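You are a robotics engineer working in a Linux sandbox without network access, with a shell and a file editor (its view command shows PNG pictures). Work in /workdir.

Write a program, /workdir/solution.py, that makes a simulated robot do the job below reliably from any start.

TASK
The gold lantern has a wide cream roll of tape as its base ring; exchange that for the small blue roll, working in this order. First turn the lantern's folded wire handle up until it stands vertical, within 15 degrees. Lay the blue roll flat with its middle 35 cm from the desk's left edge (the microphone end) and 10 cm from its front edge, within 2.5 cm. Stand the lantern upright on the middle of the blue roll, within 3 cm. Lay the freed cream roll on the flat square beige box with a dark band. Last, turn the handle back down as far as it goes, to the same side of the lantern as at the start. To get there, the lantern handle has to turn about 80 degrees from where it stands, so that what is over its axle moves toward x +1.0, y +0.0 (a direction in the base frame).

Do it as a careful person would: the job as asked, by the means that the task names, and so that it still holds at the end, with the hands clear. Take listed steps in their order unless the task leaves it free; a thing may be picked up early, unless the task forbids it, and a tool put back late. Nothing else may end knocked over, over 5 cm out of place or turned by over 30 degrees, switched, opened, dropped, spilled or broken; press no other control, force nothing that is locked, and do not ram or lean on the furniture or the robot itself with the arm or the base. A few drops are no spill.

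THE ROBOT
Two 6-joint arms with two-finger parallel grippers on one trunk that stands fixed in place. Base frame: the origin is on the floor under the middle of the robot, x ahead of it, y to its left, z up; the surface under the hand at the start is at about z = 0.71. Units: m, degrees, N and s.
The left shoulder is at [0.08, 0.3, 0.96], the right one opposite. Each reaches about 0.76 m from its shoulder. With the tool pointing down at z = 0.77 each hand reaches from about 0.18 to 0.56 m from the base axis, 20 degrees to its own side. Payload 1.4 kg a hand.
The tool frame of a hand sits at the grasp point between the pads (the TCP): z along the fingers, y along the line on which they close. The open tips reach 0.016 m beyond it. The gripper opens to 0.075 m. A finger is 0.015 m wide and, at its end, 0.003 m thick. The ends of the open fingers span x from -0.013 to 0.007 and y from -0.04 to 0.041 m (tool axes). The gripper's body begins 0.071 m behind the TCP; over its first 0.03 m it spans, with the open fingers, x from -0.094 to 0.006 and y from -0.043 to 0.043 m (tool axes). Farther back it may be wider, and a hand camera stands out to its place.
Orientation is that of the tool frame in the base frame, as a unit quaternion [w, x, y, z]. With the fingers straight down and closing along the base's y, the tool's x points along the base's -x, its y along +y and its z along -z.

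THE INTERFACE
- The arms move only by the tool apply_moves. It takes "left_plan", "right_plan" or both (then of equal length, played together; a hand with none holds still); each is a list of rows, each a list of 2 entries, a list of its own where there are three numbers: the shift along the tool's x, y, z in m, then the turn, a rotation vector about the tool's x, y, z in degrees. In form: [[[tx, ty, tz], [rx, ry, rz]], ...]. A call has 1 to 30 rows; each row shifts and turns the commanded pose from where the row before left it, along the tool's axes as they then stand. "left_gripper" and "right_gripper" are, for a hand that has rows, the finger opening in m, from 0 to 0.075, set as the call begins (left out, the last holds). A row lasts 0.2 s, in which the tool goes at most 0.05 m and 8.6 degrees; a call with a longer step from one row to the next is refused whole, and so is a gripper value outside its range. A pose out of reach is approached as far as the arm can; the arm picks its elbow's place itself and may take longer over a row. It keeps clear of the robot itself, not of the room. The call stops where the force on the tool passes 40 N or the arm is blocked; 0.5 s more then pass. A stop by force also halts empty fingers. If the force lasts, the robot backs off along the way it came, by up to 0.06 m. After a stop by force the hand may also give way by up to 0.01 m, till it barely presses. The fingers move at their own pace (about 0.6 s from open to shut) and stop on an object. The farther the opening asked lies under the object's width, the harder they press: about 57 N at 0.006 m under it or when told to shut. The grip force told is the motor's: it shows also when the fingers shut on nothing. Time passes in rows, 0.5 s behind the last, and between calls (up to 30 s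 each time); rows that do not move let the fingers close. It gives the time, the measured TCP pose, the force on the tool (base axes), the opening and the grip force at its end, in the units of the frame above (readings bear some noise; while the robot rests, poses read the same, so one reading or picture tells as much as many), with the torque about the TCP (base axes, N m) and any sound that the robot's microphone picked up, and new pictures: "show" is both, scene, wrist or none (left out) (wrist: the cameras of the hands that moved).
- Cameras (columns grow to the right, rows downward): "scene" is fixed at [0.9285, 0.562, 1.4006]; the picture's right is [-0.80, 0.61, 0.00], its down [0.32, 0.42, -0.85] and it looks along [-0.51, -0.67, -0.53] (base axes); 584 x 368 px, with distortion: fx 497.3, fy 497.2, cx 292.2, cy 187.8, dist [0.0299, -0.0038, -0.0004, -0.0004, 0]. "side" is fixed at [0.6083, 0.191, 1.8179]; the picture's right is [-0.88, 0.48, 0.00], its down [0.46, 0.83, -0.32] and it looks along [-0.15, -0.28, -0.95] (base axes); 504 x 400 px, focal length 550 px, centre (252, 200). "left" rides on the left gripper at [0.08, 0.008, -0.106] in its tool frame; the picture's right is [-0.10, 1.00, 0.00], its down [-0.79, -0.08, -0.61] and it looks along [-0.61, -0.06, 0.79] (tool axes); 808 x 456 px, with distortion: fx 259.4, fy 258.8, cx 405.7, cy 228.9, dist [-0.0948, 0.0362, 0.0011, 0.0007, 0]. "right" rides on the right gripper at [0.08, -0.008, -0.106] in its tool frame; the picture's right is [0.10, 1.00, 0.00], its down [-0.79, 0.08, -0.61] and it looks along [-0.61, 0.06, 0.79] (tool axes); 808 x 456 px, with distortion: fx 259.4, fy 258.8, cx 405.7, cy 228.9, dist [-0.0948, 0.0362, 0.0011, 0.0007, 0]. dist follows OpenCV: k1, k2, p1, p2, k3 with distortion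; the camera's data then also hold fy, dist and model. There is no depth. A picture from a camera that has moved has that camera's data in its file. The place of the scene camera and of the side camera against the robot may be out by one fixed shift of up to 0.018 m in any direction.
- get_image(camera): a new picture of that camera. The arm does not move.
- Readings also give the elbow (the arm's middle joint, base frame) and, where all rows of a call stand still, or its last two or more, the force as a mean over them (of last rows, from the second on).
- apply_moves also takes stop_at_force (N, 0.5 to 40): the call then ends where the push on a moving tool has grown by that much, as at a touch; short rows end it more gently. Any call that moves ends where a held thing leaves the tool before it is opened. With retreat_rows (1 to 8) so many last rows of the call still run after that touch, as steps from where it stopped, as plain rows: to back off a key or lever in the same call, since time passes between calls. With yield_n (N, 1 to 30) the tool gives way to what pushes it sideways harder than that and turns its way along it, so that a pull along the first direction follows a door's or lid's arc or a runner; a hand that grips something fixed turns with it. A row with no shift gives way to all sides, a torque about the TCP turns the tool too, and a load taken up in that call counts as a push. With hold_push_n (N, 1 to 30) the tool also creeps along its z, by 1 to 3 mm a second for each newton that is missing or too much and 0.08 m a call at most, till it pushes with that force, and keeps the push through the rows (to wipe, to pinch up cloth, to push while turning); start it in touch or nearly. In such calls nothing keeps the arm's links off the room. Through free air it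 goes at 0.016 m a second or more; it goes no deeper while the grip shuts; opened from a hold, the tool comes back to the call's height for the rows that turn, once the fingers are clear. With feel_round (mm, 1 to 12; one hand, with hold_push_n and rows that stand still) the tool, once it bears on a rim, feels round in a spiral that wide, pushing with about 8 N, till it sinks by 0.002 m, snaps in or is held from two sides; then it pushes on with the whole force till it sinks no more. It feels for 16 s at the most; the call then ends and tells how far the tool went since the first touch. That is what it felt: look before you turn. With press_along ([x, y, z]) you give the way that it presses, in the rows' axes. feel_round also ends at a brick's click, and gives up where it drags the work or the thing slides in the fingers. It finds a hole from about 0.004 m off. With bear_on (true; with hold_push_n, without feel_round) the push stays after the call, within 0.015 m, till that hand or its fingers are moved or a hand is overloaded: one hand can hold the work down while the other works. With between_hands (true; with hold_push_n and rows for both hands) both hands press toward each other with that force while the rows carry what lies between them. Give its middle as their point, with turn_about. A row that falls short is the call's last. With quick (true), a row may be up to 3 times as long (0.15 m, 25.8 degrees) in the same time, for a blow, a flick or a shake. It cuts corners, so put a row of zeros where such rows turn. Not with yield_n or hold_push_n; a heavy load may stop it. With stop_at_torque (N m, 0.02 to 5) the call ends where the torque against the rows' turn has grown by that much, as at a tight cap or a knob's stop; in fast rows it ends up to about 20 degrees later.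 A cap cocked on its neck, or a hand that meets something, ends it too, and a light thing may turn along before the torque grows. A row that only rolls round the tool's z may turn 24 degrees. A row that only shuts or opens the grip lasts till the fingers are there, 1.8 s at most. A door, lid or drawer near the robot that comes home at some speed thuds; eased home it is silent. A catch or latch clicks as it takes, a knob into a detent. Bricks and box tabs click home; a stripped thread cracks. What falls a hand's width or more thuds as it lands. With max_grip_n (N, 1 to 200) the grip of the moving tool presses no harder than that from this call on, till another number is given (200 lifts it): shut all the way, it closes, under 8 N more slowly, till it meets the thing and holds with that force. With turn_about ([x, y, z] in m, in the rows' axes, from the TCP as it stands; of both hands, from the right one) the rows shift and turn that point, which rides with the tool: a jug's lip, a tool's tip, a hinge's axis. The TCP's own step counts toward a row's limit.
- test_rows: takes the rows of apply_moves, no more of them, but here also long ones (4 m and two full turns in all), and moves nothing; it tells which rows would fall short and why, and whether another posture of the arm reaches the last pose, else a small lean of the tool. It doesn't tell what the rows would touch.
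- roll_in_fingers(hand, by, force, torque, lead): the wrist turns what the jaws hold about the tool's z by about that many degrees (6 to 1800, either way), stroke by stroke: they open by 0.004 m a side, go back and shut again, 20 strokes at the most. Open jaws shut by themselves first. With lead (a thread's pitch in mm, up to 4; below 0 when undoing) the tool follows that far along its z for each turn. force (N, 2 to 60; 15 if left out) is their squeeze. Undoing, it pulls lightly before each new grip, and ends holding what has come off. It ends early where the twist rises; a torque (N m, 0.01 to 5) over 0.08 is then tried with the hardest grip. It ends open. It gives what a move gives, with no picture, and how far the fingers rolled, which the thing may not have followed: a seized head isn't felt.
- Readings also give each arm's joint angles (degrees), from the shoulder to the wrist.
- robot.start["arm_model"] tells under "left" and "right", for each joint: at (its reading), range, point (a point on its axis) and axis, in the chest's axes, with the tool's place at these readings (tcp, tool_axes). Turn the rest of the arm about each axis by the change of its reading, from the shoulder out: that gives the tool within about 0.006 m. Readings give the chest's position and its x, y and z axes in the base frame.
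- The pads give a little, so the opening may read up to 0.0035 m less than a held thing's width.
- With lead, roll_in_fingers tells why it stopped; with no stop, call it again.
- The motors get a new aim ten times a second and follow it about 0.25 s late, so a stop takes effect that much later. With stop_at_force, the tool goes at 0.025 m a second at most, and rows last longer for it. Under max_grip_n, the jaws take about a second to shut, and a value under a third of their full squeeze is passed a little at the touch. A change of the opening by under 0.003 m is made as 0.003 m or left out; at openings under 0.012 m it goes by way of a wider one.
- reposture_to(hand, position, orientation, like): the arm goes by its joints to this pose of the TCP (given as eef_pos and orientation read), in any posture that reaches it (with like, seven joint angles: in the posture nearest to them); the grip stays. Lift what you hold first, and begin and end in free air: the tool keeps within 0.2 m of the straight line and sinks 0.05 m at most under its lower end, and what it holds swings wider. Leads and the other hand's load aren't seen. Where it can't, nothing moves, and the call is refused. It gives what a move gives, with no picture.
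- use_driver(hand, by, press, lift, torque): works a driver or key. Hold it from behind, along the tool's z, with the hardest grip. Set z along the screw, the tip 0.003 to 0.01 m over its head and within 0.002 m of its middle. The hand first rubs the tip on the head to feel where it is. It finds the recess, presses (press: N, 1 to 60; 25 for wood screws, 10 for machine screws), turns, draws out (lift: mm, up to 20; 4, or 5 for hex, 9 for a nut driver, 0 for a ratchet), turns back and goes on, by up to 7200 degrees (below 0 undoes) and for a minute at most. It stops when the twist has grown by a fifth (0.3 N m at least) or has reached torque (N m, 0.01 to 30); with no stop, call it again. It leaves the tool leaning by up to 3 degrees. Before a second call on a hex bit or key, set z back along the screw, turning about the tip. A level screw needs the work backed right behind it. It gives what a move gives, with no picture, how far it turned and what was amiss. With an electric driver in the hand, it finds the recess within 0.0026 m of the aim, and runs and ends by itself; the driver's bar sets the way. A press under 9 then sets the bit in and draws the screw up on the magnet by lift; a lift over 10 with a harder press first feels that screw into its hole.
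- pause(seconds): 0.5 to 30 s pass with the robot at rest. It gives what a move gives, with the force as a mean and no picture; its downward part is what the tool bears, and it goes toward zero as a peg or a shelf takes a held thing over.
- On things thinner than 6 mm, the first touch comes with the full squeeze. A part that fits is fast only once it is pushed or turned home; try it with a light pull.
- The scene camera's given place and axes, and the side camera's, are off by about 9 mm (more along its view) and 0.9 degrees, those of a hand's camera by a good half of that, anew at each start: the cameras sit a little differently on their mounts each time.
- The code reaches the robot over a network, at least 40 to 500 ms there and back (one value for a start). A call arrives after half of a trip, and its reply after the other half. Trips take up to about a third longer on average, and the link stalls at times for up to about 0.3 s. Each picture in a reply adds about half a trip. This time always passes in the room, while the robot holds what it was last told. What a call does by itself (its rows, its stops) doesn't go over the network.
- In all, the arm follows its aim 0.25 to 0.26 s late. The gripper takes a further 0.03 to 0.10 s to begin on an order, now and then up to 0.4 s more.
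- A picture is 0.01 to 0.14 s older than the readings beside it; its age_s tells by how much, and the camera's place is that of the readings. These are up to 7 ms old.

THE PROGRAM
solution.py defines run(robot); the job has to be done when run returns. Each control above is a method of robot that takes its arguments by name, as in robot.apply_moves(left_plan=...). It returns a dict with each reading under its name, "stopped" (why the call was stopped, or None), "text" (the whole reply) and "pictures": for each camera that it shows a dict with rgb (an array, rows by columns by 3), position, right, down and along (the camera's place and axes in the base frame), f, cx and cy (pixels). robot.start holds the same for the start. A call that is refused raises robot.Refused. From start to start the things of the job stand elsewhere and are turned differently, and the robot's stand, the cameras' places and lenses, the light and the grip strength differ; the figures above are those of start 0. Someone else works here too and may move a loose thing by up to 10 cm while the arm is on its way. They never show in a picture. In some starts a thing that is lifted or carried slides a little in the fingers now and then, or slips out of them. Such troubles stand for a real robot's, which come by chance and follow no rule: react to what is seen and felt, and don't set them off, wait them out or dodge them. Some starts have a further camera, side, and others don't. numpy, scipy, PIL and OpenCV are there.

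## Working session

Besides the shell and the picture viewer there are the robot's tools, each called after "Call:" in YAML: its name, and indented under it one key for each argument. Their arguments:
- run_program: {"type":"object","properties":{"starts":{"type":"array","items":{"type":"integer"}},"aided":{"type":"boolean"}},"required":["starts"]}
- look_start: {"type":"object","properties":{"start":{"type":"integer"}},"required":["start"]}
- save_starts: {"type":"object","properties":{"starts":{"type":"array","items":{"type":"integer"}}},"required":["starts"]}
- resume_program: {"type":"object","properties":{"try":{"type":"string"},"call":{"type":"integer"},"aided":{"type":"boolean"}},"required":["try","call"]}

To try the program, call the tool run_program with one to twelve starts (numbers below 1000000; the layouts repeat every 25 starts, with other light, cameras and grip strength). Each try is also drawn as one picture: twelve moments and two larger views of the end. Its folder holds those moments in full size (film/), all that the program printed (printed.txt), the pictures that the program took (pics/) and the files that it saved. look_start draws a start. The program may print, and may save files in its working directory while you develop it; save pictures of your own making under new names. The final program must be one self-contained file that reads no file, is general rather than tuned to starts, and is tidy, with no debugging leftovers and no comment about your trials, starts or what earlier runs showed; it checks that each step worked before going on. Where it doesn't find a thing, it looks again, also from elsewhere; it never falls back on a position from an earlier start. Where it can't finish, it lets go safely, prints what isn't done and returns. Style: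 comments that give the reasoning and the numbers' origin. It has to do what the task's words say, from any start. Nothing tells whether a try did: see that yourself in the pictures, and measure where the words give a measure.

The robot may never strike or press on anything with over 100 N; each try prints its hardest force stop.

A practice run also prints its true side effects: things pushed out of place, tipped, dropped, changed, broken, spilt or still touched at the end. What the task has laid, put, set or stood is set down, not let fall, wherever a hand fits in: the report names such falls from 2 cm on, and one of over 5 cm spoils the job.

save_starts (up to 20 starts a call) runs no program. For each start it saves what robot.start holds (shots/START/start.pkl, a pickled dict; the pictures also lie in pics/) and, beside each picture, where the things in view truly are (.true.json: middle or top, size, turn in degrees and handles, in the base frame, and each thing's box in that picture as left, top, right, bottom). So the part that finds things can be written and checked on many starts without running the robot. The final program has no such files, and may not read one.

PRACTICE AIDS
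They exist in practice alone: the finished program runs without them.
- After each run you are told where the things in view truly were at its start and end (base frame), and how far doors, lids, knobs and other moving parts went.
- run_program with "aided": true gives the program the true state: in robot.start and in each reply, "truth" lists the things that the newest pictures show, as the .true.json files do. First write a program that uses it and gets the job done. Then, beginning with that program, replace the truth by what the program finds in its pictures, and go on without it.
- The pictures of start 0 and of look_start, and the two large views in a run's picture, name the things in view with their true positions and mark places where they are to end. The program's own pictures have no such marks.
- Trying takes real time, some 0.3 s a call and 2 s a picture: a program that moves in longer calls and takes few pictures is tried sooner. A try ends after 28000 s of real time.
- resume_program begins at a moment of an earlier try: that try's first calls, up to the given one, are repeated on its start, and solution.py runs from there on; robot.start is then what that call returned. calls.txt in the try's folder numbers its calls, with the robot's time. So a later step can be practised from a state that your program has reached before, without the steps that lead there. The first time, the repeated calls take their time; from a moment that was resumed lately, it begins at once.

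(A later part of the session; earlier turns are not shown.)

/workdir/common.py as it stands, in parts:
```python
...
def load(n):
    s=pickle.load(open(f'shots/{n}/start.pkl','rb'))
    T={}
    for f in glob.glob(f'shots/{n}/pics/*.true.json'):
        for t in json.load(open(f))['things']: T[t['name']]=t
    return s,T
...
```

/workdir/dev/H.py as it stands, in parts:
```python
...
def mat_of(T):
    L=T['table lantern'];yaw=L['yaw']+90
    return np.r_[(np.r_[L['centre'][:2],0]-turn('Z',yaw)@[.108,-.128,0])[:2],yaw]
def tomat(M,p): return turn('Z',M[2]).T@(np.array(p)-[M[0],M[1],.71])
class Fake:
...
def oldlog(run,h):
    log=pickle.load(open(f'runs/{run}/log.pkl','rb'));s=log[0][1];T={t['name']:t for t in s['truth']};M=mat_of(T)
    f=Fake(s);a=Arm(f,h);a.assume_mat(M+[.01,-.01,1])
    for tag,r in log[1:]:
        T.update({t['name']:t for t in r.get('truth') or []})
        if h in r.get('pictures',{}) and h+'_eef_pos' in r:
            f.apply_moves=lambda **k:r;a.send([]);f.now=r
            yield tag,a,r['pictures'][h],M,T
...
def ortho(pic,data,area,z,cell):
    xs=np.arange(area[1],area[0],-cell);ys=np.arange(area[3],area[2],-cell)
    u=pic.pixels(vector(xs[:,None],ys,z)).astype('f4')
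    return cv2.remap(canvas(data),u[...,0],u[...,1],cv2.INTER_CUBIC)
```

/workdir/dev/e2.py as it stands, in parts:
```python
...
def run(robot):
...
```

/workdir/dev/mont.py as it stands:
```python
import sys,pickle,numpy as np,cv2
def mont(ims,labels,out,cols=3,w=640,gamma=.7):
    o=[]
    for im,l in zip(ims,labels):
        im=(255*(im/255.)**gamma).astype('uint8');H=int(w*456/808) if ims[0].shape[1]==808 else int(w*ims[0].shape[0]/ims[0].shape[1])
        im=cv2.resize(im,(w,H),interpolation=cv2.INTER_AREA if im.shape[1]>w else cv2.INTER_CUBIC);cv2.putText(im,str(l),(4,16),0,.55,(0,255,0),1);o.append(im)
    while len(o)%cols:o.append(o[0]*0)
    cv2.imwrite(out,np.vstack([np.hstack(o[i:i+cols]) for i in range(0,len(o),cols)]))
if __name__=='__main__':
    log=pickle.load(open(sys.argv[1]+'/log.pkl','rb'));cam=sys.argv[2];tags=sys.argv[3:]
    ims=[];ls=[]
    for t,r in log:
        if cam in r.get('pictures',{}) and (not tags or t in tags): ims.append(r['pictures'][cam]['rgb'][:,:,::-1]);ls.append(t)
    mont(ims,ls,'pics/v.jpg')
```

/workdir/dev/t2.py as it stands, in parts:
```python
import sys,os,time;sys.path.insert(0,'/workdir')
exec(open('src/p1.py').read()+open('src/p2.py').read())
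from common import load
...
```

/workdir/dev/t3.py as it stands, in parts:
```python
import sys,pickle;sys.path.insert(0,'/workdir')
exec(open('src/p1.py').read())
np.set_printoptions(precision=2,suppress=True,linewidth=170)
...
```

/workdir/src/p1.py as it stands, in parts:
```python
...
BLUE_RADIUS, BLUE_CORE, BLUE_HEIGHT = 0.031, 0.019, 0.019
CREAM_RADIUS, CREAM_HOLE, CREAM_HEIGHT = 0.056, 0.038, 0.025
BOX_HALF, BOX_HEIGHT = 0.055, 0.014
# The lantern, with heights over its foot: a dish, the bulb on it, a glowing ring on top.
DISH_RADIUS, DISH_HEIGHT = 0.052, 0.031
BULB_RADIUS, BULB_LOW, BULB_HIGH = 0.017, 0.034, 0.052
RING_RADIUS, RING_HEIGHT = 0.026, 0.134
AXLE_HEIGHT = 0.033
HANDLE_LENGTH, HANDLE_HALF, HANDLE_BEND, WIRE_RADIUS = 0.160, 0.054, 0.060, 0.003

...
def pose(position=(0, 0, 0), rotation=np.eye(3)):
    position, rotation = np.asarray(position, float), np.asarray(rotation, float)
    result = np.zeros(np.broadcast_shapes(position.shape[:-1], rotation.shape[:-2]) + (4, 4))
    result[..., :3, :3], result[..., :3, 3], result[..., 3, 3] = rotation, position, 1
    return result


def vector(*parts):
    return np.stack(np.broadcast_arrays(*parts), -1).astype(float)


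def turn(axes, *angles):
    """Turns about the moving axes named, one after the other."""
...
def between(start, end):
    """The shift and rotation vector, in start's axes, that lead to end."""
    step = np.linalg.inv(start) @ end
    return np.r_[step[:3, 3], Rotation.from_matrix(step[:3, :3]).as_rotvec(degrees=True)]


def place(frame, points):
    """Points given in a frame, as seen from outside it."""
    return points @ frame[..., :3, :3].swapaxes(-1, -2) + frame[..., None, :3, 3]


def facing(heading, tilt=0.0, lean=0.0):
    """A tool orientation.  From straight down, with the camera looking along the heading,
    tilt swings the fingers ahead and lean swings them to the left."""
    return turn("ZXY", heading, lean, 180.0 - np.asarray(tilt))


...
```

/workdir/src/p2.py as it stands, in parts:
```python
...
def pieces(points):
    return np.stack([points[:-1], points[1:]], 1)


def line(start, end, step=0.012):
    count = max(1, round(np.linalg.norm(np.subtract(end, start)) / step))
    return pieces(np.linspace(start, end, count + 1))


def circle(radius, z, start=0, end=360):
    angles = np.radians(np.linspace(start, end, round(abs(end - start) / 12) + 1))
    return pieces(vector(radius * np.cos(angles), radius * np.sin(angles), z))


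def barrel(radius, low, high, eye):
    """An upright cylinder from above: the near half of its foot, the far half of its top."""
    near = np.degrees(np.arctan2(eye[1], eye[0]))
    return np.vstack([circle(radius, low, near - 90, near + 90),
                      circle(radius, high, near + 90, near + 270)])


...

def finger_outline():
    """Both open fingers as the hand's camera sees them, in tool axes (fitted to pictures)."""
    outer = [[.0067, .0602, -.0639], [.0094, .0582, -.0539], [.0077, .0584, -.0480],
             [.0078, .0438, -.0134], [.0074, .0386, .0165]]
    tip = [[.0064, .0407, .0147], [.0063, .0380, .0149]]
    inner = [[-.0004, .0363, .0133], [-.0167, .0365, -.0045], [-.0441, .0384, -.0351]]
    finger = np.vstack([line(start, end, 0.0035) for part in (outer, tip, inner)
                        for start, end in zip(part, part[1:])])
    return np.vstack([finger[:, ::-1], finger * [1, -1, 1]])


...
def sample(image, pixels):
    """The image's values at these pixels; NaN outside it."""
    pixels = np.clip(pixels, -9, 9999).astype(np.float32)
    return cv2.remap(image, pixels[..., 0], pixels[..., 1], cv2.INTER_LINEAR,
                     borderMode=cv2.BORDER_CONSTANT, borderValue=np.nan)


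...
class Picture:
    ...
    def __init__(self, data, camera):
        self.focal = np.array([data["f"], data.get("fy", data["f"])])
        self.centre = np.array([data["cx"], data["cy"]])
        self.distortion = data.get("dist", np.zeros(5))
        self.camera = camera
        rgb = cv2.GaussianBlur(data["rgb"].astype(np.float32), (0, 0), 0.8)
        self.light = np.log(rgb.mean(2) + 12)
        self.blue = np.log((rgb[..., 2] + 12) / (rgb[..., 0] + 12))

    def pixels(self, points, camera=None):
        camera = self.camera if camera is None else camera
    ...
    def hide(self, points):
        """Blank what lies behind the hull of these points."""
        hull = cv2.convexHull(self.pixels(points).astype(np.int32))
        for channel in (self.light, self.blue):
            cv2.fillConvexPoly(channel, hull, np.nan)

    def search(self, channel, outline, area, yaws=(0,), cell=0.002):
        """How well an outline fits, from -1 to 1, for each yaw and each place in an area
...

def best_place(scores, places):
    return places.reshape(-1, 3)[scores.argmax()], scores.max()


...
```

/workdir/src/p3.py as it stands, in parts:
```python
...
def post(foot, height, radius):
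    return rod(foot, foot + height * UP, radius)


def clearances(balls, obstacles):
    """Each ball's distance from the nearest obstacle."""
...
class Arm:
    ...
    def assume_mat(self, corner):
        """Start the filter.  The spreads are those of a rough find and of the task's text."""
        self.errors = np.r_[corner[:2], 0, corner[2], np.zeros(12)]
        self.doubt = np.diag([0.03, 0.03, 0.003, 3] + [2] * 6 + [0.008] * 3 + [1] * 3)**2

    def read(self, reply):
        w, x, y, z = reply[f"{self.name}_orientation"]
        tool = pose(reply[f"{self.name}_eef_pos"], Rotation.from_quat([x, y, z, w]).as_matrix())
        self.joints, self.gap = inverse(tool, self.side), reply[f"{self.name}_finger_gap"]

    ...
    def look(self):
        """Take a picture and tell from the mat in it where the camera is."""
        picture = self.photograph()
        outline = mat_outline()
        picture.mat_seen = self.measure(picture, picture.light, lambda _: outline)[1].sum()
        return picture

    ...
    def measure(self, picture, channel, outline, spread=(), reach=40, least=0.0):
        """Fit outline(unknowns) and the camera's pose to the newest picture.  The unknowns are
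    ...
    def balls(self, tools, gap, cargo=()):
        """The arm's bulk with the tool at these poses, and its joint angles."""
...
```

View /workdir/pics/v.jpg

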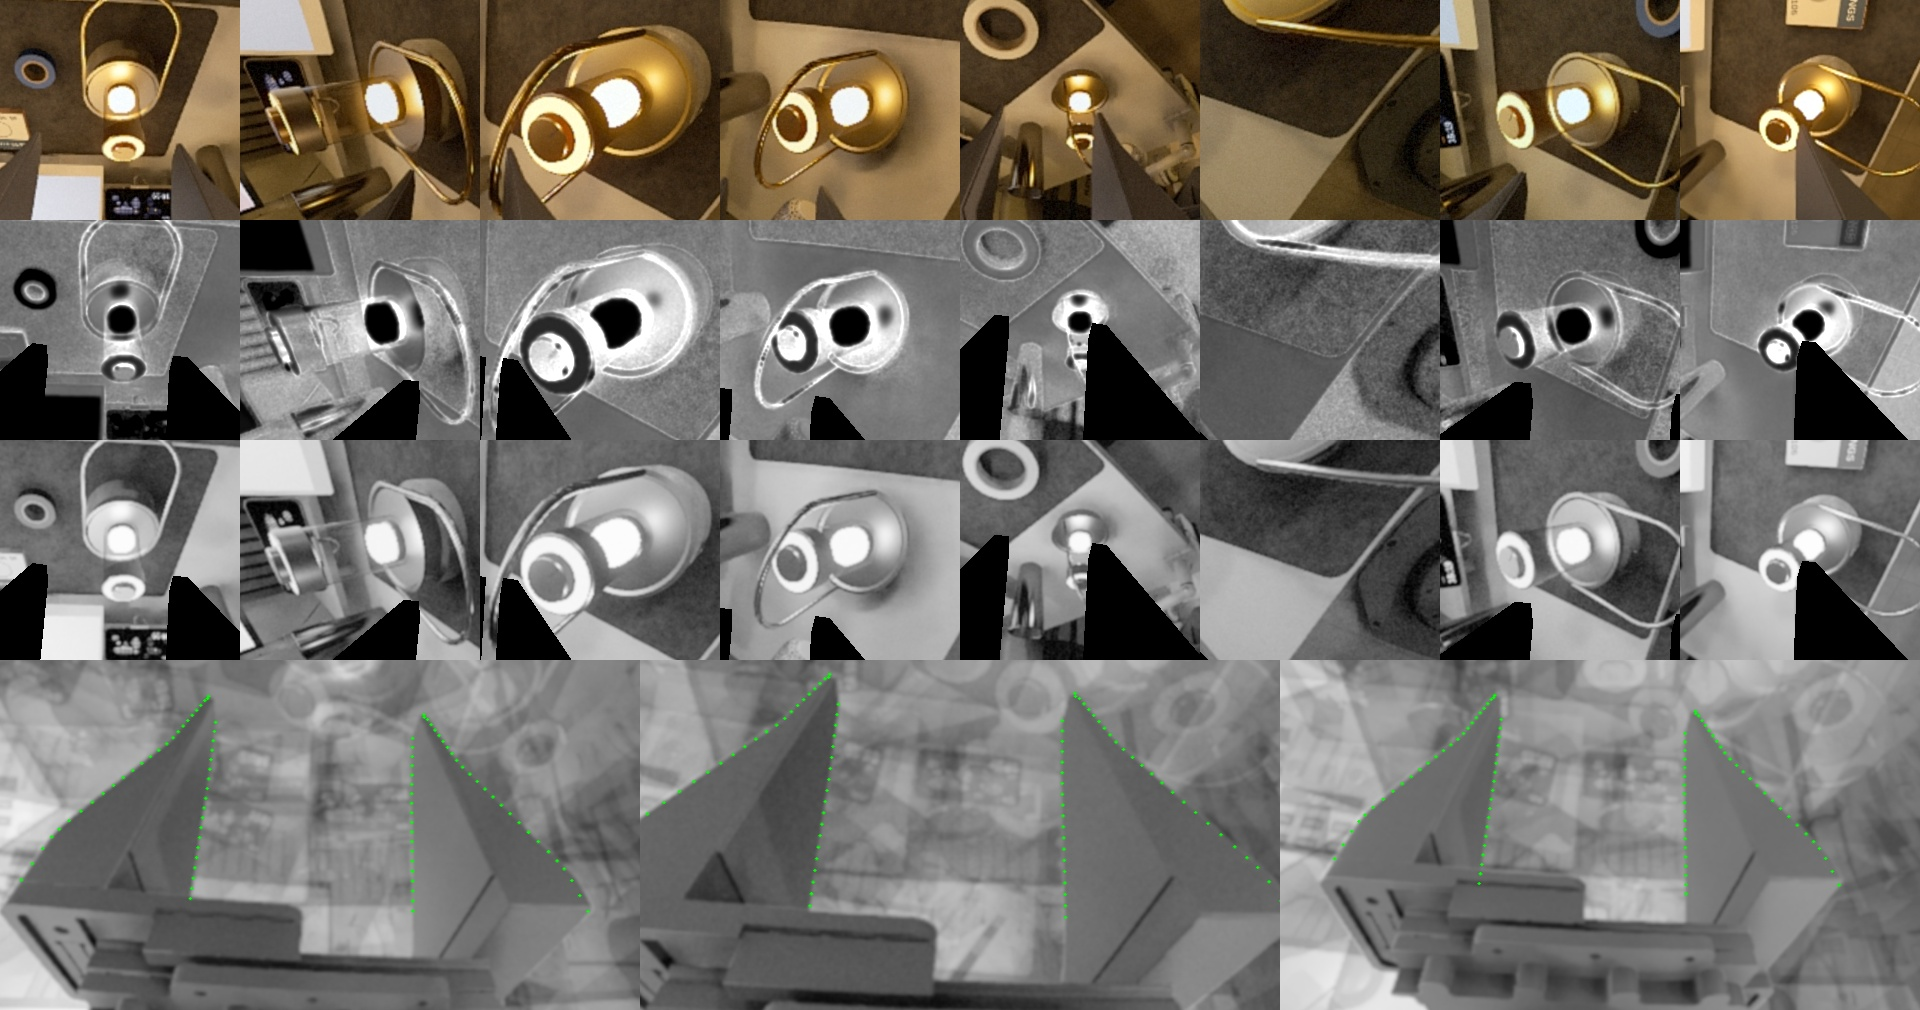

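```bash
cd /workdir; python3 - <<'E'
s=open('src/p2.py').read()
s=s.replace('''def finger_outline():''','''def blue_outline(eye=None):
    """With no eye given, only the top face."""
    outer = (circle(BLUE_RADIUS, BLUE_HEIGHT) if eye is None
             else barrel(BLUE_RADIUS, 0, BLUE_HEIGHT, eye))
    return np.vstack([outer, circle(BLUE_CORE, BLUE_HEIGHT, 360, 0)])


def cream_outline(eye=None):
    """The top face, which is brighter than the walls."""
    return np.vstack([circle(CREAM_RADIUS, CREAM_HEIGHT), circle(CREAM_HOLE, CREAM_HEIGHT, 360, 0)])


def box_outline(eye=None):
    """The beige part of the lid; the dark band lies beyond it in x."""
    half, band = BOX_HALF, BOX_HALF - BOX_BAND
    corners = vector([-half, band, band, -half, -half], [-half, -half, half, half, -half], BOX_HEIGHT)
    return np.vstack([line(start, end, 0.007) for start, end in zip(corners, corners[1:])])


def glow_outline(eye=None):
    """The lantern's bulb, and its ring round the dial."""
    ring = circle(RING_RADIUS, RING_HEIGHT)
    if eye is None:
        return np.vstack([ring, circle(BULB_RADIUS + 0.003, (BULB_LOW + BULB_HIGH) / 2)])
    return np.vstack([ring, barrel(BULB_RADIUS, BULB_LOW, BULB_HIGH, eye)])


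def handle_points(angle, count=25):
    """The wire's middle line in the lantern's frame; a positive angle folds it toward -x."""
    bend, straight = np.linspace(0, np.pi, count), HANDLE_LENGTH - HANDLE_BEND
    legs = np.linspace(0.015, straight, count // 2, endpoint=False)
    out = np.r_[legs, straight + HANDLE_BEND * np.sin(bend), legs[::-1]]
    side = HANDLE_HALF * np.r_[np.ones_like(legs), np.cos(bend), -np.ones_like(legs)]
    angle = np.radians(angle)[..., None]
    return vector(-out * np.sin(angle), side, AXLE_HEIGHT + out * np.cos(angle))


def handle_outline(angle, eye):
    wire = pieces(handle_points(angle))
    left = np.cross(eye - wire, (wire[:, 1] - wire[:, 0])[:, None])
    left *= WIRE_RADIUS / np.linalg.norm(left, axis=-1, keepdims=True)
    return np.vstack([wire - left, (wire + left)[:, ::-1]])


def finger_outline():''')
s=s.replace('''(rgb[..., 0] + 12))
''','''(rgb[..., 0] + 12))
        self.gold = 0.3 * self.light - self.blue    # the light fills in the wire's white glints
''')
s=s.replace("(self.light, self.blue):","(self.light, self.blue, self.gold):")
s=s.replace('''def best_place(''','''def search_handle(picture, foot, yaws):
    """The lantern's yaw and the handle's angle that lay the wire best on a gold streak."""
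    angles = np.arange(-86, 87, 2.0)
    frames = pose(foot, turn("Z", np.array(yaws)[:, None]))
    points = place(frames, handle_points(angles)).reshape(len(yaws) * len(angles), -1, 3)
    pixels = picture.pixels(points)
    left = np.gradient(pixels, axis=1)[..., ::-1] * [1, -1]
    distance = np.linalg.norm(points - picture.camera[:3, 3], axis=-1, keepdims=True)
    left *= ((3 + 2 * WIRE_RADIUS * picture.focal[0] / distance)
             / (np.linalg.norm(left, axis=-1, keepdims=True) + 1e-9))
    gold = cv2.GaussianBlur(picture.gold, (0, 0), 1.2)
    streak = sample(gold, pixels) - np.maximum(sample(gold, pixels + left), sample(gold, pixels - left))
    scores = np.clip(np.nan_to_num(streak) / 0.2, -0.3, 1).mean(1)
    return yaws[scores.argmax() // len(angles)], angles[scores.argmax() % len(angles)], scores.max()


def best_place(''')
open('src/p2.py','w').write(s)
s=open('src/p1.py').read()
s=s.replace("BOX_HALF, BOX_HEIGHT = 0.055, 0.014","BOX_HALF, BOX_BAND, BOX_HEIGHT = 0.055, 0.033, 0.014")
open('src/p1.py','w').write(s)
E
cat > dev/t6.py <<'E'
from H import *
import H
names='RING_RADIUS RING_HEIGHT BULB_RADIUS BULB_LOW BULB_HIGH HANDLE_LENGTH HANDLE_HALF HANDLE_BEND WIRE_RADIUS'.split()
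base=np.array([getattr(H,n) for n in names]);X=[];AREA=(-.02,.32,-.55,.25)
def setp(v):
    for n,x in zip(names,v): setattr(H,n,x)
for run in['005_start0','006_start10','006_start17','006_start22']:
    for tag,a,data,M,T in oldlog(run,'right'):
        p=a.look();L=T['table lantern']
        if tag in('pinch','lift','carry','down','back','away') or tag[0]=='s': continue
        foot=tomat(M,L['centre'][:2]+[.738]);ang=T['lantern handle']['now'];eye=p.camera[:3,3]-foot
        setp(base);o=''
        if run[-2:] in('t0','10'):
          for nm,key,out,ch,z,yaws in[('blue','insulating tape',blue_outline(),p.blue,.003,[0]),('box','sealed box of bass strings',box_outline(),p.light,.003,np.arange(0,360,6))]:
            t=time.time();q,sc=best_place(*p.search(ch,out+[0,0,z],AREA,yaws));o+=f' {nm} {((q[:2]-tomat(M,T[key]["centre"])[:2])*1e3).round()} {sc:.2f}'
          s1,pl=p.search(p.light,glow_outline()+[0,0,.028],AREA);s2,_=p.search(-p.gold,glow_outline()+[0,0,.028],AREA)
          for s in(s1,s2):
            q,sc=best_place(s,pl);far=np.hypot(*(pl[...,:2]-foot[:2]).T).T>.03;o+=f' L {((q[:2]-foot[:2])*1e3).round()} {sc:.2f}/{s[far].max():.2f}'
          y,an,sc=search_handle(p,np.r_[q[:2],.028],np.arange(-90,90,3));print(f'{tag:5}',o,'H',y,an-ang,round(sc,2))
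        def out(x):
            setp(base+x[:9]);return np.vstack([glow_outline(eye)[:,::-1],handle_outline(ang+x[9],eye)])+foot
        x,q=a.measure(p,p.gold,out,np.r_[[.003]*8,.001,.5],least=2)
        if q[:30].mean()>.4 and q[30:60].mean()>.4: X.append(np.r_[base+x[:9],q[:30].mean(),q[30:60].mean(),q[60:].mean()])
print(names,len(X));print(np.percentile(X,[25,50,75],axis=0)*1e3)
E
python3 dev/t6.py
```

```text
a0     blue [-1.  2.] 0.79 box [-33.   3.] 0.77 L [2. 4.] 0.73/0.30 L [0. 2.] 0.67/0.35 H 0 -2.0 0.69
a1     blue [1. 2.] 0.75 box [1. 1.] 0.72 L [2. 2.] 0.76/0.37 L [2. 2.] 0.64/0.38 H 0 0.0 0.86
a2     blue [3. 4.] 0.77 box [-31.   7.] 0.91 L [2. 2.] 0.78/0.32 L [2. 2.] 0.69/0.31 H 0 -4.0 0.41
a3     blue [151. 122.] 0.24 box [ 61. 409.] 0.42 L [ 56. 376.] 0.43/0.43 L [142.  84.] 0.27/0.27 H 0 -12.0 0.06
a4     blue [-1. -2.] 0.79 box [-157.  273.] 0.51 L [2. 0.] 0.76/0.40 L [2. 0.] 0.67/0.34 H -3 6.0 0.33
a5     blue [ 1. -2.] 0.71 box [-33.  -1.] 0.92 L [-2. -4.] 0.58/0.49 L [2. 0.] 0.46/0.31 H -3 2.0 0.55
a6     blue [-1.  0.] 0.69 box [-33.   1.] 0.74 L [160. -20.] 0.37/0.37 L [ -48. -156.] 0.31/0.31 H 72 -70.0 0.08
a7     blue [-1.  2.] 0.68 box [1. 1.] 0.60 L [-6. -6.] 0.51/0.30 L [ -12. -382.] 0.29/0.29 H -27 -20.0 0.08
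a8     blue [-1.  0.] 0.71 box [-33.   1.] 0.66 L [-2.  2.] 0.41/0.33 L [-84. -26.] 0.32/0.32 H 75 -38.0 0.39
pre1   blue [125. 170.] 0.25 box [-21. 261.] 0.51 L [-8. -4.] 0.52/0.37 L [196. 196.] 0.32/0.32 H -57 -74.0 0.29
pre2   blue [145. 176.] 0.26 box [-23. 281.] 0.53 L [-12.  -8.] 0.56/0.33 L [-12.  -6.] 0.32/0.31 H 0 -4.0 0.43
at     blue [115. 170.] 0.28 box [ 27. 305.] 0.49 L [28.  6.] 0.41/0.41 L [150. -14.] 0.29/0.29 H 84 -70.0 0.39
cage   blue [113. 170.] 0.28 box [ 27. 307.] 0.48 L [-16.  -8.] 0.39/0.36 L [210. 300.] 0.34/0.34 H 9 -116.0 0.11
arc60  blue [101. 172.] 0.30 box [-39. 265.] 0.51 L [-8. -4.] 0.55/0.32 L [-6. -2.] 0.33/0.32 H 0 -1.5 0.28
arc40  blue [ 57. 188.] 0.25 box [-95. 259.] 0.56 L [4. 0.] 0.71/0.48 L [2. 0.] 0.54/0.37 H -6 -0.20000000000000284 0.25
arc20  blue [183. 230.] 0.25 box [ -7. 335.] 0.51 L [2. 0.] 0.59/0.43 L [2. 0.] 0.46/0.34 H 3 -0.8999999999999986 0.28
arc0   blue [111. 230.] 0.30 box [ 67. 401.] 0.49 L [0. 0.] 0.74/0.43 L [ 0. -2.] 0.57/0.29 H 78 22.0 0.31
a0     blue [-1.  4.] 0.84 box [0. 0.] 0.70 L [0. 4.] 0.78/0.35 L [-2.  2.] 0.59/0.42 H -3 4.0 0.5
a1     blue [-3.  6.] 0.78 box [-20. -24.] 0.90 L [-4.  4.] 0.81/0.36 L [-4.  4.] 0.67/0.33 H 0 -8.0 0.66
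a2     blue [139.  88.] 0.32 box [-174.  434.] 0.45 L [-4.  4.] 0.64/0.33 L [-4.  4.] 0.51/0.33 H 18 -70.0 0.26
a3     blue [ 99. 492.] 0.16 box [ 72. 400.] 0.43 L [180. 152.] 0.38/0.38 L [210. 200.] 0.29/0.29 H 48 -28.0 0.12
a4     blue [-59. 386.] 0.16 box [-170.  434.] 0.45 L [190. 148.] 0.38/0.38 L [176.  98.] 0.30/0.30 H 66 -140.0 0.06
a5     blue [-1. -2.] 0.76 box [-104.  274.] 0.46 L [ 2. -2.] 0.62/0.37 L [ 0. -2.] 0.52/0.44 H 0 0.0 0.65
a6     blue [-3.  2.] 0.46 box [-180.  426.] 0.49 L [ 2. -2.] 0.68/0.36 L [ 2. -2.] 0.52/0.31 H 0 0.0 0.86
a7     blue [-1.  0.] 0.71 box [0. 0.] 0.87 L [-2. -4.] 0.58/0.42 L [-2. -2.] 0.41/0.34 H 3 -2.0 0.52
a8     blue [241. -90.] 0.15 box [0. 0.] 0.81 L [  90. -290.] 0.26/0.26 L [ -74. -422.] 0.23/0.23 H 39 -86.0 0.08
a9     blue [ 79. 142.] 0.21 box [-20. -26.] 0.82 L [210. 170.] 0.29/0.29 L [ 184. -376.] 0.27/0.27 H -45 -14.0 0.17
a10    blue [-1.  0.] 0.59 box [-36. 344.] 0.65 L [ -6. -10.] 0.41/0.32 L [10. 20.] 0.27/0.26 H 69 -10.0 0.22
a11    blue [-1. -2.] 0.60 box [-20. -26.] 0.73 L [ -4. -10.] 0.32/0.30 L [ 2. 14.] 0.31/0.24 H -36 -136.0 0.11
a12    blue [-1.  2.] 0.84 box [0. 0.] 0.71 L [0. 2.] 0.77/0.38 L [0. 2.] 0.59/0.42 H 3 -4.0 0.59
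['RING_RADIUS', 'RING_HEIGHT', 'BULB_RADIUS', 'BULB_LOW', 'BULB_HIGH', 'HANDLE_LENGTH', 'HANDLE_HALF', 'HANDLE_BEND', 'WIRE_RADIUS'] 17
[[ 26.712 133.411  20.001  33.634  51.852 159.308  54.385  58.861   4.021 435.881 747.027 343.954]
 [ 26.817 133.531  20.545  34.278  52.449 159.74   54.619  59.278   4.197 513.263 798.172 396.541]
 [ 27.146 134.075  20.824  34.924  53.306 160.843  54.83   59.68    4.387 560.339 862.319 476.857]]
```

```bash
cd /workdir; python3 - <<'E'
s=open('src/p1.py').read()
s=s.replace("0.017, 0.034, 0.052","0.0205, 0.034, 0.052").replace("RING_RADIUS, RING_HEIGHT = 0.026, 0.134","RING_RADIUS, RING_HEIGHT = 0.0268, 0.134").replace("0.160, 0.054, 0.060, 0.003","0.160, 0.0545, 0.059, 0.003")
open('src/p1.py','w').write(s)
s=open('src/p2.py').read()
s=s.replace("circle(BULB_RADIUS + 0.003,","circle(BULB_RADIUS + 0.001,")
s=s.replace('''    left *= WIRE_RADIUS / np.linalg.norm(left, axis=-1, keepdims=True)''','''    radius = WIRE_RADIUS + 0.004 * np.linalg.norm(eye - wire, axis=-1)    # blur adds a pixel
    left *= (radius / np.linalg.norm(left, axis=-1))[..., None]''')
a=s.index('def box_outline');b=s.index('def glow_outline')
s=s[:a]+'''def lid_outline(start, end):
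    """A strip of the box's lid, between two values of x."""
    half = BOX_HALF
    corners = vector([start, end, end, start, start], [-half, -half, half, half, -half], BOX_HEIGHT)
    return np.vstack([line(*side, 0.007) for side in pieces(corners)])


'''+s[b:]
open('src/p2.py','w').write(s)
E
cat > dev/e3.py <<'E'
def run(robot):
    a=Arm(robot,'right');a.assume_mat(np.zeros(3));first=True;out=[]
    cmd=pose([.4,-.3,.89],facing(0))
    for R,nm in[(facing(0),'down'),(facing(90,0,-45),'h45'),(facing(90,0,-25),'h25'),(facing(0,35),'t35')]:
        for y in(-.17,.05):
            for z in(.73,.79,.86,.93):
                A=pose([.40,y,z],R);rows=[between(cmd,A).reshape(2,3).tolist()]+[[(R.T@[-.012,0,0]).tolist(),[0,0,0]]]*28
                try: r=robot.test_rows(right_plan=rows)
                except robot.Refused as e: r={'text':'REF '+str(e)}
                out.append((nm,R,y,z,r))
    pickle.dump(out,open('probe.pkl','wb'))
    print({k:str(v)[:600] for k,v in out[9][4].items()})
E
(cat src/p[123].py; echo "import pickle"; cat dev/e3.py) > solution.py
```

```text
(no output)
```

Call:
run_program:
  starts: [0]
  aided: true

```text
start 0: the program ran to its end; ended at 3 s after 32 calls; force stops 0; side effects: none; picture: runs/007_start0/film.png
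truly, at the start (base frame, m): lantern handle middle [0.408, -0.12, 0.787], turned to 80.0 degrees (shut -80.0, open 80.0); insulating tape middle [0.493, -0.254, 0.722], turned 162.0 degrees; desk left side top [0.52, 0.12, 0.71], turned -90.0 degrees; table lantern middle [0.5, -0.12, 0.805], turned -90.0 degrees; masking tape middle [0.5, -0.12, 0.725], turned -90.0 degrees; sealed box of bass strings middle [0.643, -0.351, 0.72], turned -91.0 degrees; microphone mute button middle [0.521, 0.241, 0.893], slid to -0.0 (shut 0.0, open 0.002); microphone middle [0.514, 0.224, 0.86], turned to -0.0 degrees (shut -10.0, open 45.0); microphone arm middle [0.535, 0.346, 0.813], turned to 0.0 degrees (shut -50.0, open 15.0); lantern dial middle [0.5, -0.12, 0.876], turned to 120.0 degrees (shut 0.0, open 180.0); microphone forearm middle [0.606, 0.34, 0.884], turned to -0.0 degrees (shut -40.0, open 60.0); felt desk mat middle [0.563, -0.342, 0.711], turned -90.0 degrees; headset middle [0.6, 0.485, 0.801], turned -90.0 degrees; palm pad middle [0.479, -0.59, 0.72]; thumb ball middle [0.597, -0.569, 0.74], turned to -0.0 degrees (shut 0.0, open 360.0); steel tumbler middle [0.711, 0.106, 0.796], turned -90.0 degrees
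truly, at the end (base frame, m): lantern handle middle [0.408, -0.12, 0.787], turned to 80.0 degrees (shut -80.0, open 80.0); insulating tape middle [0.493, -0.254, 0.722], turned 162.0 degrees; desk left side top [0.52, 0.12, 0.71], turned -90.0 degrees; table lantern middle [0.5, -0.12, 0.805], turned -90.0 degrees; masking tape middle [0.5, -0.12, 0.725], turned -90.0 degrees; sealed box of bass strings middle [0.643, -0.351, 0.72], turned -91.0 degrees; microphone mute button middle [0.521, 0.241, 0.893], slid to -0.0 (shut 0.0, open 0.002); microphone middle [0.514, 0.224, 0.86], turned to -0.0 degrees (shut -10.0, open 45.0); microphone arm middle [0.535, 0.346, 0.813], turned to 0.0 degrees (shut -50.0, open 15.0); lantern dial middle [0.5, -0.12, 0.876], turned to 120.0 degrees (shut 0.0, open 180.0); microphone forearm middle [0.606, 0.34, 0.884], turned to -0.0 degrees (shut -40.0, open 60.0); felt desk mat middle [0.563, -0.342, 0.711], turned -90.0 degrees; headset middle [0.6, 0.485, 0.801], turned -90.0 degrees; palm pad middle [0.479, -0.59, 0.72]; thumb ball middle [0.597, -0.569, 0.74], turned to -0.0 degrees (shut 0.0, open 360.0); steel tumbler middle [0.711, 0.106, 0.796], turned -90.0 degrees
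truly, parts that move: lantern handle turns from -80 (shut) to 80 (open) degrees: 80 at the start, 80 to 80 on the way, 80 at the end; microphone mute button slides from 0 (shut) to 2 (open) mm: -0 at the start, -0 to -0 on the way, -0 at the end; microphone turns from -10 (shut) to 45 (open) degrees: -0 at the start, -0 to -0 on the way, -0 at the end; microphone arm turns from -50 (shut) to 15 (open) degrees: 0 at the start, 0 to 0 on the way, 0 at the end; lantern dial turns from 0 (shut) to 180 (open) degrees: 120 at the start, 120 to 120 on the way, 120 at the end; microphone forearm turns from -40 (shut) to 60 (open) degrees: -0 at the start, -0 to -0 on the way, -0 at the end; thumb ball turns from 0 (shut) to 360 (open) degrees: -0 at the start, -0 to -0 on the way, -0 at the end
{'stopped': 'None', 'text': "right hand would fall short: row 12, 13, 14, 15, 16, 17, 18, 19, 20, 21, 22, 23, 24, 25, 26, 27, 28, 29 (row 12: the arm would meet the robot's body; short by 0.011 m and 0.0 degrees; no clear posture reaches the last pose from here)", 'right hand would fall short': "row 12, 13, 14, 15, 16, 17, 18, 19, 20, 21, 22, 23, 24, 25, 26, 27, 28, 29 (row 12: the arm would meet the robot's body; short by 0.011 m and 0.0 degrees; no clear posture reaches the last pose from here)", 'truth': "[{'name': 'lantern handle', 'centre': [0.408, -0.12, 0.787], 'handles': [[0.343, -0.12, 0.799]], 'moves': 'turns', 'axis': [0.0, -1.0, 0.0], 'pivot': [0.5, -0.12, 0.771], 'now': 80.0, 'shut_open': [-80.0, 80.0]}, {'name': 'insulating tape', 'centre': [0.493, -0.254, 0.722], 'size': [0.062, 0.062, 0.019], 'yaw': 162.0, 'tilt': 0, 'foot_top_z': [0.713, 0.732]}, {'name': 'desk left side', 'top': [0.52, 0.12, 0.71], 'size': [0.2, 0.22], 'yaw': -90.0}, {'name': 'table lantern', 'centre':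 [0.5, -0.12, 0.805], 'size': [0.1, 0.1, 0.134], 'yaw': -90.0, 'tilt': 0, 'foot_top_z': [0.738, 0.872]}, {'name':", 'pictures': '{}'}
```

```bash
cd /workdir; cat > dev/t7.py <<'E'
from H import *
import re
from common import load
out=pickle.load(open('runs/007_start0/probe.pkl','rb'));s,_=load(0);a=Arm(Fake(s),'right');a.assume_mat(np.zeros(3))
D=[]
for nm,R,y,z,r in out:
    m=re.search(r'\(row (\d+): ([^;]*); short by ([\d.]+)',r['text'])
    if not m: print(nm,y,z,r['text'][:60]);continue
    x=.4-.012*(int(m[1])-1)+float(m[3])
    b,q=a.balls(pose([x,y,z-.71],R),.075);b[:,2]+=.71
    if 'body' in m[2]: D.append(b)
    i=np.argmin(b[:,0]-b[:,3])
    print(nm,y,z,round(x,3),m[2][-24:],i,b[i],q.round())
pickle.dump(D,open('dev/trunk.pkl','wb'))
E
python3 dev/t7.py
```

```text
down -0.17 0.73 0.269 ld meet the robot's body 19 [ 0.184 -0.17   0.84   0.02 ] [ 27.  31. 132.  17.   0.  27.]
down -0.17 0.79 0.174 ld meet the robot's body 19 [ 0.089 -0.17   0.9    0.02 ] [ 39.   5. 149.  26.   0.  39.]
down -0.17 0.86 0.175 ld meet the robot's body 20 [ 0.0905 -0.275   1.1912  0.036 ] [ 39.  -8. 140.  48.   0.  39.]
down -0.17 0.93 every row is in reach
down 0.05 0.73 0.27 ld meet the robot's body 19 [0.185 0.05  0.84  0.02 ] [54. 53. 88. 40.  0. 54.]
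down 0.05 0.79 0.174 ld meet the robot's body 19 [0.089 0.05  0.9   0.02 ] [ 66.  36. 102.  42.   0.  66.]
down 0.05 0.86 0.174 ld meet the robot's body 19 [0.089 0.05  0.97  0.02 ] [66. 29. 96. 55.  0. 66.]
down 0.05 0.93 0.443 d (1 is at the shoulder) 20 [ 0.3172 -0.0891  1.0365  0.036 ] [ 39.  81. -12. 111.   0.  39.]
h45 -0.17 0.73 0.321 ld meet the robot's body 23 [ 0.1781 -0.1567  0.91    0.042 ] [ 51.  40. 155. -47.  33. -49.]
h45 -0.17 0.79 0.279 ld meet the robot's body 20 [ 0.1158 -0.2042  1.154   0.036 ] [ 60.  16. 160. -23.  38. -39.]
h45 -0.17 0.86 0.259 ld meet the robot's body 20 [ 0.0716 -0.2752  1.1774  0.036 ] [ 65.  -8. 156.   9.  40. -33.]
h45 -0.17 0.93 0.196 ld meet the robot's body 20 [ 0.0589 -0.3103  1.1866  0.036 ] [ 84. -20. 144.  50.  45.  -8.]
h45 0.05 0.73 0.321 ld meet the robot's body 20 [ 0.1542 -0.0412  1.0639  0.036 ] [ 70.  55. 100.   7.  42. -27.]
h45 0.05 0.79 0.28 ld meet the robot's body 20 [ 0.1228 -0.0583  1.1073  0.036 ] [ 75.  44. 102.  20.  43. -20.]
h45 0.05 0.86 0.259 ld meet the robot's body 20 [ 0.1054 -0.0804  1.1455  0.036 ] [ 78.  35.  99.  35.  44. -16.]
h45 0.05 0.93 0.125 ld meet the robot's body 25 [-0.0005  0.1529  1.0398  0.042 ] [98. 33. 85. 70. 44. 11.]
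h25 -0.17 0.73 0.26 ld meet the robot's body 20 [ 0.1507 -0.1784  1.1356  0.036 ] [ 53.  26. 154. -15.  20. -39.]
h25 -0.17 0.79 0.255 ld meet the robot's body 20 [ 0.1121 -0.2273  1.1693  0.036 ] [ 54.   7. 152.   5.  20. -38.]
h25 -0.17 0.86 0.226 ld meet the robot's body 20 [ 0.0712 -0.2797  1.1852  0.036 ] [ 61. -11. 147.  31.  22. -31.]
h25 -0.17 0.93 0.142 ld meet the robot's body 20 [ 0.0591 -0.3131  1.1934  0.036 ] [ 86. -21. 137.  63.  25.  -4.]
h25 0.05 0.73 0.26 ld meet the robot's body 20 [ 0.1438 -0.0454  1.0854  0.036 ] [ 72.  50.  98.  24.  24. -20.]
h25 0.05 0.79 0.255 ld meet the robot's body 20 [ 0.1346 -0.0643  1.1215  0.036 ] [ 72.  42.  97.  34.  24. -19.]
h25 0.05 0.86 0.226 ld meet the robot's body 20 [ 0.1125 -0.0837  1.1568  0.036 ] [ 76.  33.  93.  47.  24. -15.]
h25 0.05 0.93 0.078 ld meet the robot's body 25 [-0.0002  0.1533  1.0771  0.042 ] [98. 30. 82. 72. 25.  8.]
t35 -0.17 0.73 0.292 ld meet the robot's body 20 [ 0.1709 -0.2164  1.1406  0.036 ] [ 37.  23. 158. -30.  20.  32.]
t35 -0.17 0.79 0.322 ld meet the robot's body 20 [ 0.1392 -0.2491  1.1697  0.036 ] [ 33.   8. 150.  -9.  18.  28.]
t35 -0.17 0.86 0.177 ld meet the robot's body 20 [ 0.0387 -0.3482  1.1651  0.036 ] [ 66. -30. 156.  38.  32.  62.]
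t35 -0.17 0.93 0.105 ld meet the robot's body 19 [-0.0277 -0.17    0.9714  0.02  ] [ 96. -31. 139.  76.  35.  98.]
t35 0.05 0.73 0.292 ld meet the robot's body 20 [ 0.1676 -0.0817  1.1041  0.036 ] [ 64.  44. 109.  10.  31.  59.]
t35 0.05 0.79 0.322 ld meet the robot's body 20 [ 0.1743 -0.1025  1.1342  0.036 ] [ 60.  37. 104.  20.  30.  55.]
t35 0.05 0.86 0.176 ld meet the robot's body 19 [0.0433 0.05   0.9014 0.02  ] [ 81.  22. 107.  44.  34.  79.]
t35 0.05 0.93 0.123 ld meet the robot's body 19 [-0.0097  0.05    0.9714  0.02  ] [89. 18. 96. 65. 35. 89.]
```

```bash
cd /workdir; cat > dev/t8.py <<'E'
from H import *
from scipy.optimize import least_squares
D=np.array(pickle.load(open('dev/trunk.pkl','rb')))
def res(x): return clearances(D,[post(np.array([x[0]-3,0,x[1]]),x[2]-x[1],3)]).min(1)
r=least_squares(res,[.16,.78,.87],loss='soft_l1',f_scale=.003,diff_step=1e-3);print(r.x,(r.fun*1e3).round())
x=r.x;print(clearances(D,[post(np.array([x[0]-3,0,x[1]]),x[2]-x[1],3)]).argmin(1))
from common import load
for n in range(25):
    s,T=load(n);M=mat_of(T);print(n,M,tomat(M,T['insulating tape']['centre'])[:2],tomat(M,T['sealed box of bass strings']['centre'])[:2] if 'sealed box of bass strings' in T else '',s['left_eef_pos'],s['right_eef_pos'])
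E
python3 dev/t8.py
```

```text
[0.167 0.791 0.877] [  2.  -1.   4.  -1.  -4.   0.  -6. -11.   1.  15.  -4. -11.   1.  11. -16.   2.  -7.  20. -17.   2.  -7.  20.  -0.   7.  -5.  38.  -0.   3.  -6.  38.]
[19 11  0 19 10  1 23 24 15  0 24 24 11  0 24 15  6  0 24 11  6  0 19 19  4  0 19 19  5  0]
0 [0.392 0.008 0.   ] [ 0.101 -0.262] [ 0.251 -0.359] [0.3979, 0.2998, 0.8858] [0.3967, -0.3026, 0.8846]
1 [0.392 0.008 0.   ] [ 0.048 -0.376] [ 0.231 -0.366] [0.3967, 0.3006, 0.8854] [0.3976, -0.3006, 0.8845]
2 [0.342 0.008 0.   ] [ 0.068 -0.325] [ 0.216 -0.319] [0.397, 0.2984, 0.8853] [0.3983, -0.3009, 0.8842]
3 [0.292 0.008 0.   ] [ 0.059 -0.296] [ 0.166 -0.286] [0.3024, 0.3021, 0.8886] [0.397, -0.2988, 0.8845]
4 [0.392 0.008 0.   ] [ 0.078 -0.253] [ 0.242 -0.392] [0.3967, 0.3012, 0.8852] [0.3971, -0.3006, 0.8847]
5 [ 0.292 -0.042  0.   ] [ 0.046 -0.243] [ 0.204 -0.332] [0.3976, 0.2978, 0.8855] [0.3964, -0.302, 0.8844]
6 [ 0.392 -0.042  0.   ] [ 0.066 -0.381] [ 0.23  -0.363] [0.3973, 0.2992, 0.8857] [0.3971, -0.3025, 0.8847]
7 [0.292 0.008 0.   ] [ 0.061 -0.259] [ 0.214 -0.257] [0.3065, 0.3001, 0.885] [0.3961, -0.3012, 0.8846]
8 [ 0.4481  0.1061 45.    ] [ 0.0486 -0.3472] [ 0.2508 -0.1916] [0.3059, 0.2997, 0.8849] [0.397, -0.3001, 0.8843]
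9 [0.392 0.008 0.   ] [ 0.1   -0.392] [ 0.218 -0.347] [0.3974, 0.2999, 0.8858] [0.3976, -0.3023, 0.8846]
10 [0.342 0.008 0.   ] [ 0.045 -0.246] [ 0.228 -0.38 ] [0.3992, 0.3009, 0.8878] [0.3953, -0.2986, 0.8861]
11 [0.292 0.008 0.   ] [ 0.078 -0.316] [ 0.196 -0.319] [0.3067, 0.3003, 0.8849] [0.3975, -0.3, 0.8846]
12 [0.342 0.008 0.   ] [ 0.04 -0.4 ] [ 0.254 -0.386] [0.3969, 0.2979, 0.8852] [0.3967, -0.3007, 0.8844]
13 [0.342 0.008 0.   ] [ 0.135 -0.28 ] [ 0.247 -0.229] [0.398, 0.2995, 0.8876] [0.3948, -0.2987, 0.8854]
14 [0.342 0.008 0.   ] [ 0.055 -0.345] [ 0.212 -0.379] [0.3931, 0.3027, 0.8891] [0.3978, -0.3029, 0.8848]
15 [0.342 0.008 0.   ] [ 0.07  -0.391] [ 0.255 -0.129] [0.394, 0.3031, 0.888] [0.3984, -0.2975, 0.8842]
16 [ 0.342 -0.042  0.   ] [ 0.075 -0.41 ] [ 0.206 -0.332] [0.3944, 0.2982, 0.8895] [0.394, -0.3012, 0.8847]
17 [0.342 0.008 0.   ] [ 0.163 -0.406] [ 0.142 -0.277] [0.3974, 0.3011, 0.8847] [0.3936, -0.2991, 0.8847]
18 [0.342 0.008 0.   ] [ 0.048 -0.397] [ 0.253 -0.406] [0.3973, 0.3035, 0.8853] [0.3974, -0.2995, 0.8846]
19 [0.342 0.008 0.   ] [ 0.077 -0.406] [ 0.243 -0.31 ] [0.3994, 0.2996, 0.8853] [0.3971, -0.3008, 0.8848]
20 [ 0.342 -0.042  0.   ] [ 0.132 -0.38 ] [ 0.26  -0.341] [0.3981, 0.3018, 0.8845] [0.3956, -0.3027, 0.8844]
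21 [ 0.392 -0.042  0.   ] [ 0.095 -0.346] [ 0.251 -0.301] [0.3959, 0.2977, 0.8864] [0.3968, -0.3029, 0.8846]
22 [ 0.392 -0.042  0.   ] [ 0.084 -0.321] [ 0.208 -0.371] [0.3976, 0.3002, 0.8852] [0.3967, -0.3027, 0.8843]
23 [0.342 0.008 0.   ] [ 0.065 -0.324] [ 0.253 -0.229] [0.3942, 0.3021, 0.8886] [0.3967, -0.303, 0.8845]
24 [ 0.342 -0.042  0.   ] [ 0.131 -0.361] [ 0.253 -0.212] [0.3942, 0.3007, 0.8891] [0.3968, -0.3006, 0.8844]
```

```bash
cd /workdir; python3 - <<'E'
s=open('src/p2.py').read()
s=s.replace('''def blue_outline(''','''def corner_outline():
    """The desk's front left corner, which is rounded, and what shows of its left edge."""
    radius = 0.035
    return np.vstack([line([0.14, 0, 0], [radius, 0, 0], 0.005),
                      circle(radius, 0, 90, 180) + [radius, -radius, 0]])


def blue_outline(''')
open('src/p2.py','w').write(s)
E
cat > dev/t9.py <<'E'
from H import *
O=[]
for run in['006_start10','006_start17','006_start22']:
    for tag,a,data,M,T in oldlog(run,'left'):
        p=a.look()
        if tag[:3]=='see':continue
        s,pl=p.search(p.light,corner_outline(),(-.012,.012,.15,.8));q,sc=best_place(s,pl);far=abs(pl[...,1]-q[1])>.02
        x,su=a.measure(p,p.light,lambda u:corner_outline()+[q[0]+u[0],q[1]+u[1],0],[.004,.006],15,2)
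        print(tag,q,round(sc,2),s[far].max().round(2),best_place(s[far],pl[far])[0][1].round(3),q[:2]+x,su.mean().round(2))
        if tag in('lup','l0'):
            im=ortho(p,data,(-.05,.25,.15,.55),0,.000625)
            for u in corner_outline().mean(1)+[-.002,.422,0]: cv2.circle(im,(int((.55-u[1])/.000625),int((.25-u[0])/.000625)),1,(0,255,0),-1)
            O.append(im[:480,:640])
mont(O,['']*6,'pics/v.jpg',3,560,1)
E
python3 dev/t9.py
```

```text
lup [0.004 0.426 0.   ] 0.85 0.51 0.632 [0.002 0.425] 0.77
l0 [0.    0.426 0.   ] 0.86 0.8 0.616 [0.002 0.426] 0.78
l1 [0.012 0.426 0.   ] 0.35 0.25 0.384 [0.012 0.427] 0.35
l2 [0.002 0.424 0.   ] 0.86 0.47 0.626 [0.002 0.425] 0.76
lup [0.002 0.426 0.   ] 0.88 0.54 0.628 [0.002 0.426] 0.77
l0 [0.002 0.428 0.   ] 0.86 0.79 0.606 [0.003 0.428] 0.68
l1 [0.012 0.428 0.   ] 0.37 0.22 0.374 [0.012 0.429] 0.38
l2 [0.002 0.428 0.   ] 0.9 0.54 0.626 [0.001 0.428] 0.82
lup [0.    0.426 0.   ] 0.87 0.74 0.664 [-0.     0.426] 0.75
l0 [0.    0.426 0.   ] 0.86 0.83 0.612 [0.001 0.426] 0.64
l1 [0.012 0.428 0.   ] 0.41 0.26 0.288 [0.012 0.428] 0.42
l2 [0.    0.426 0.   ] 0.84 0.57 0.622 [0.002 0.427] 0.79
```

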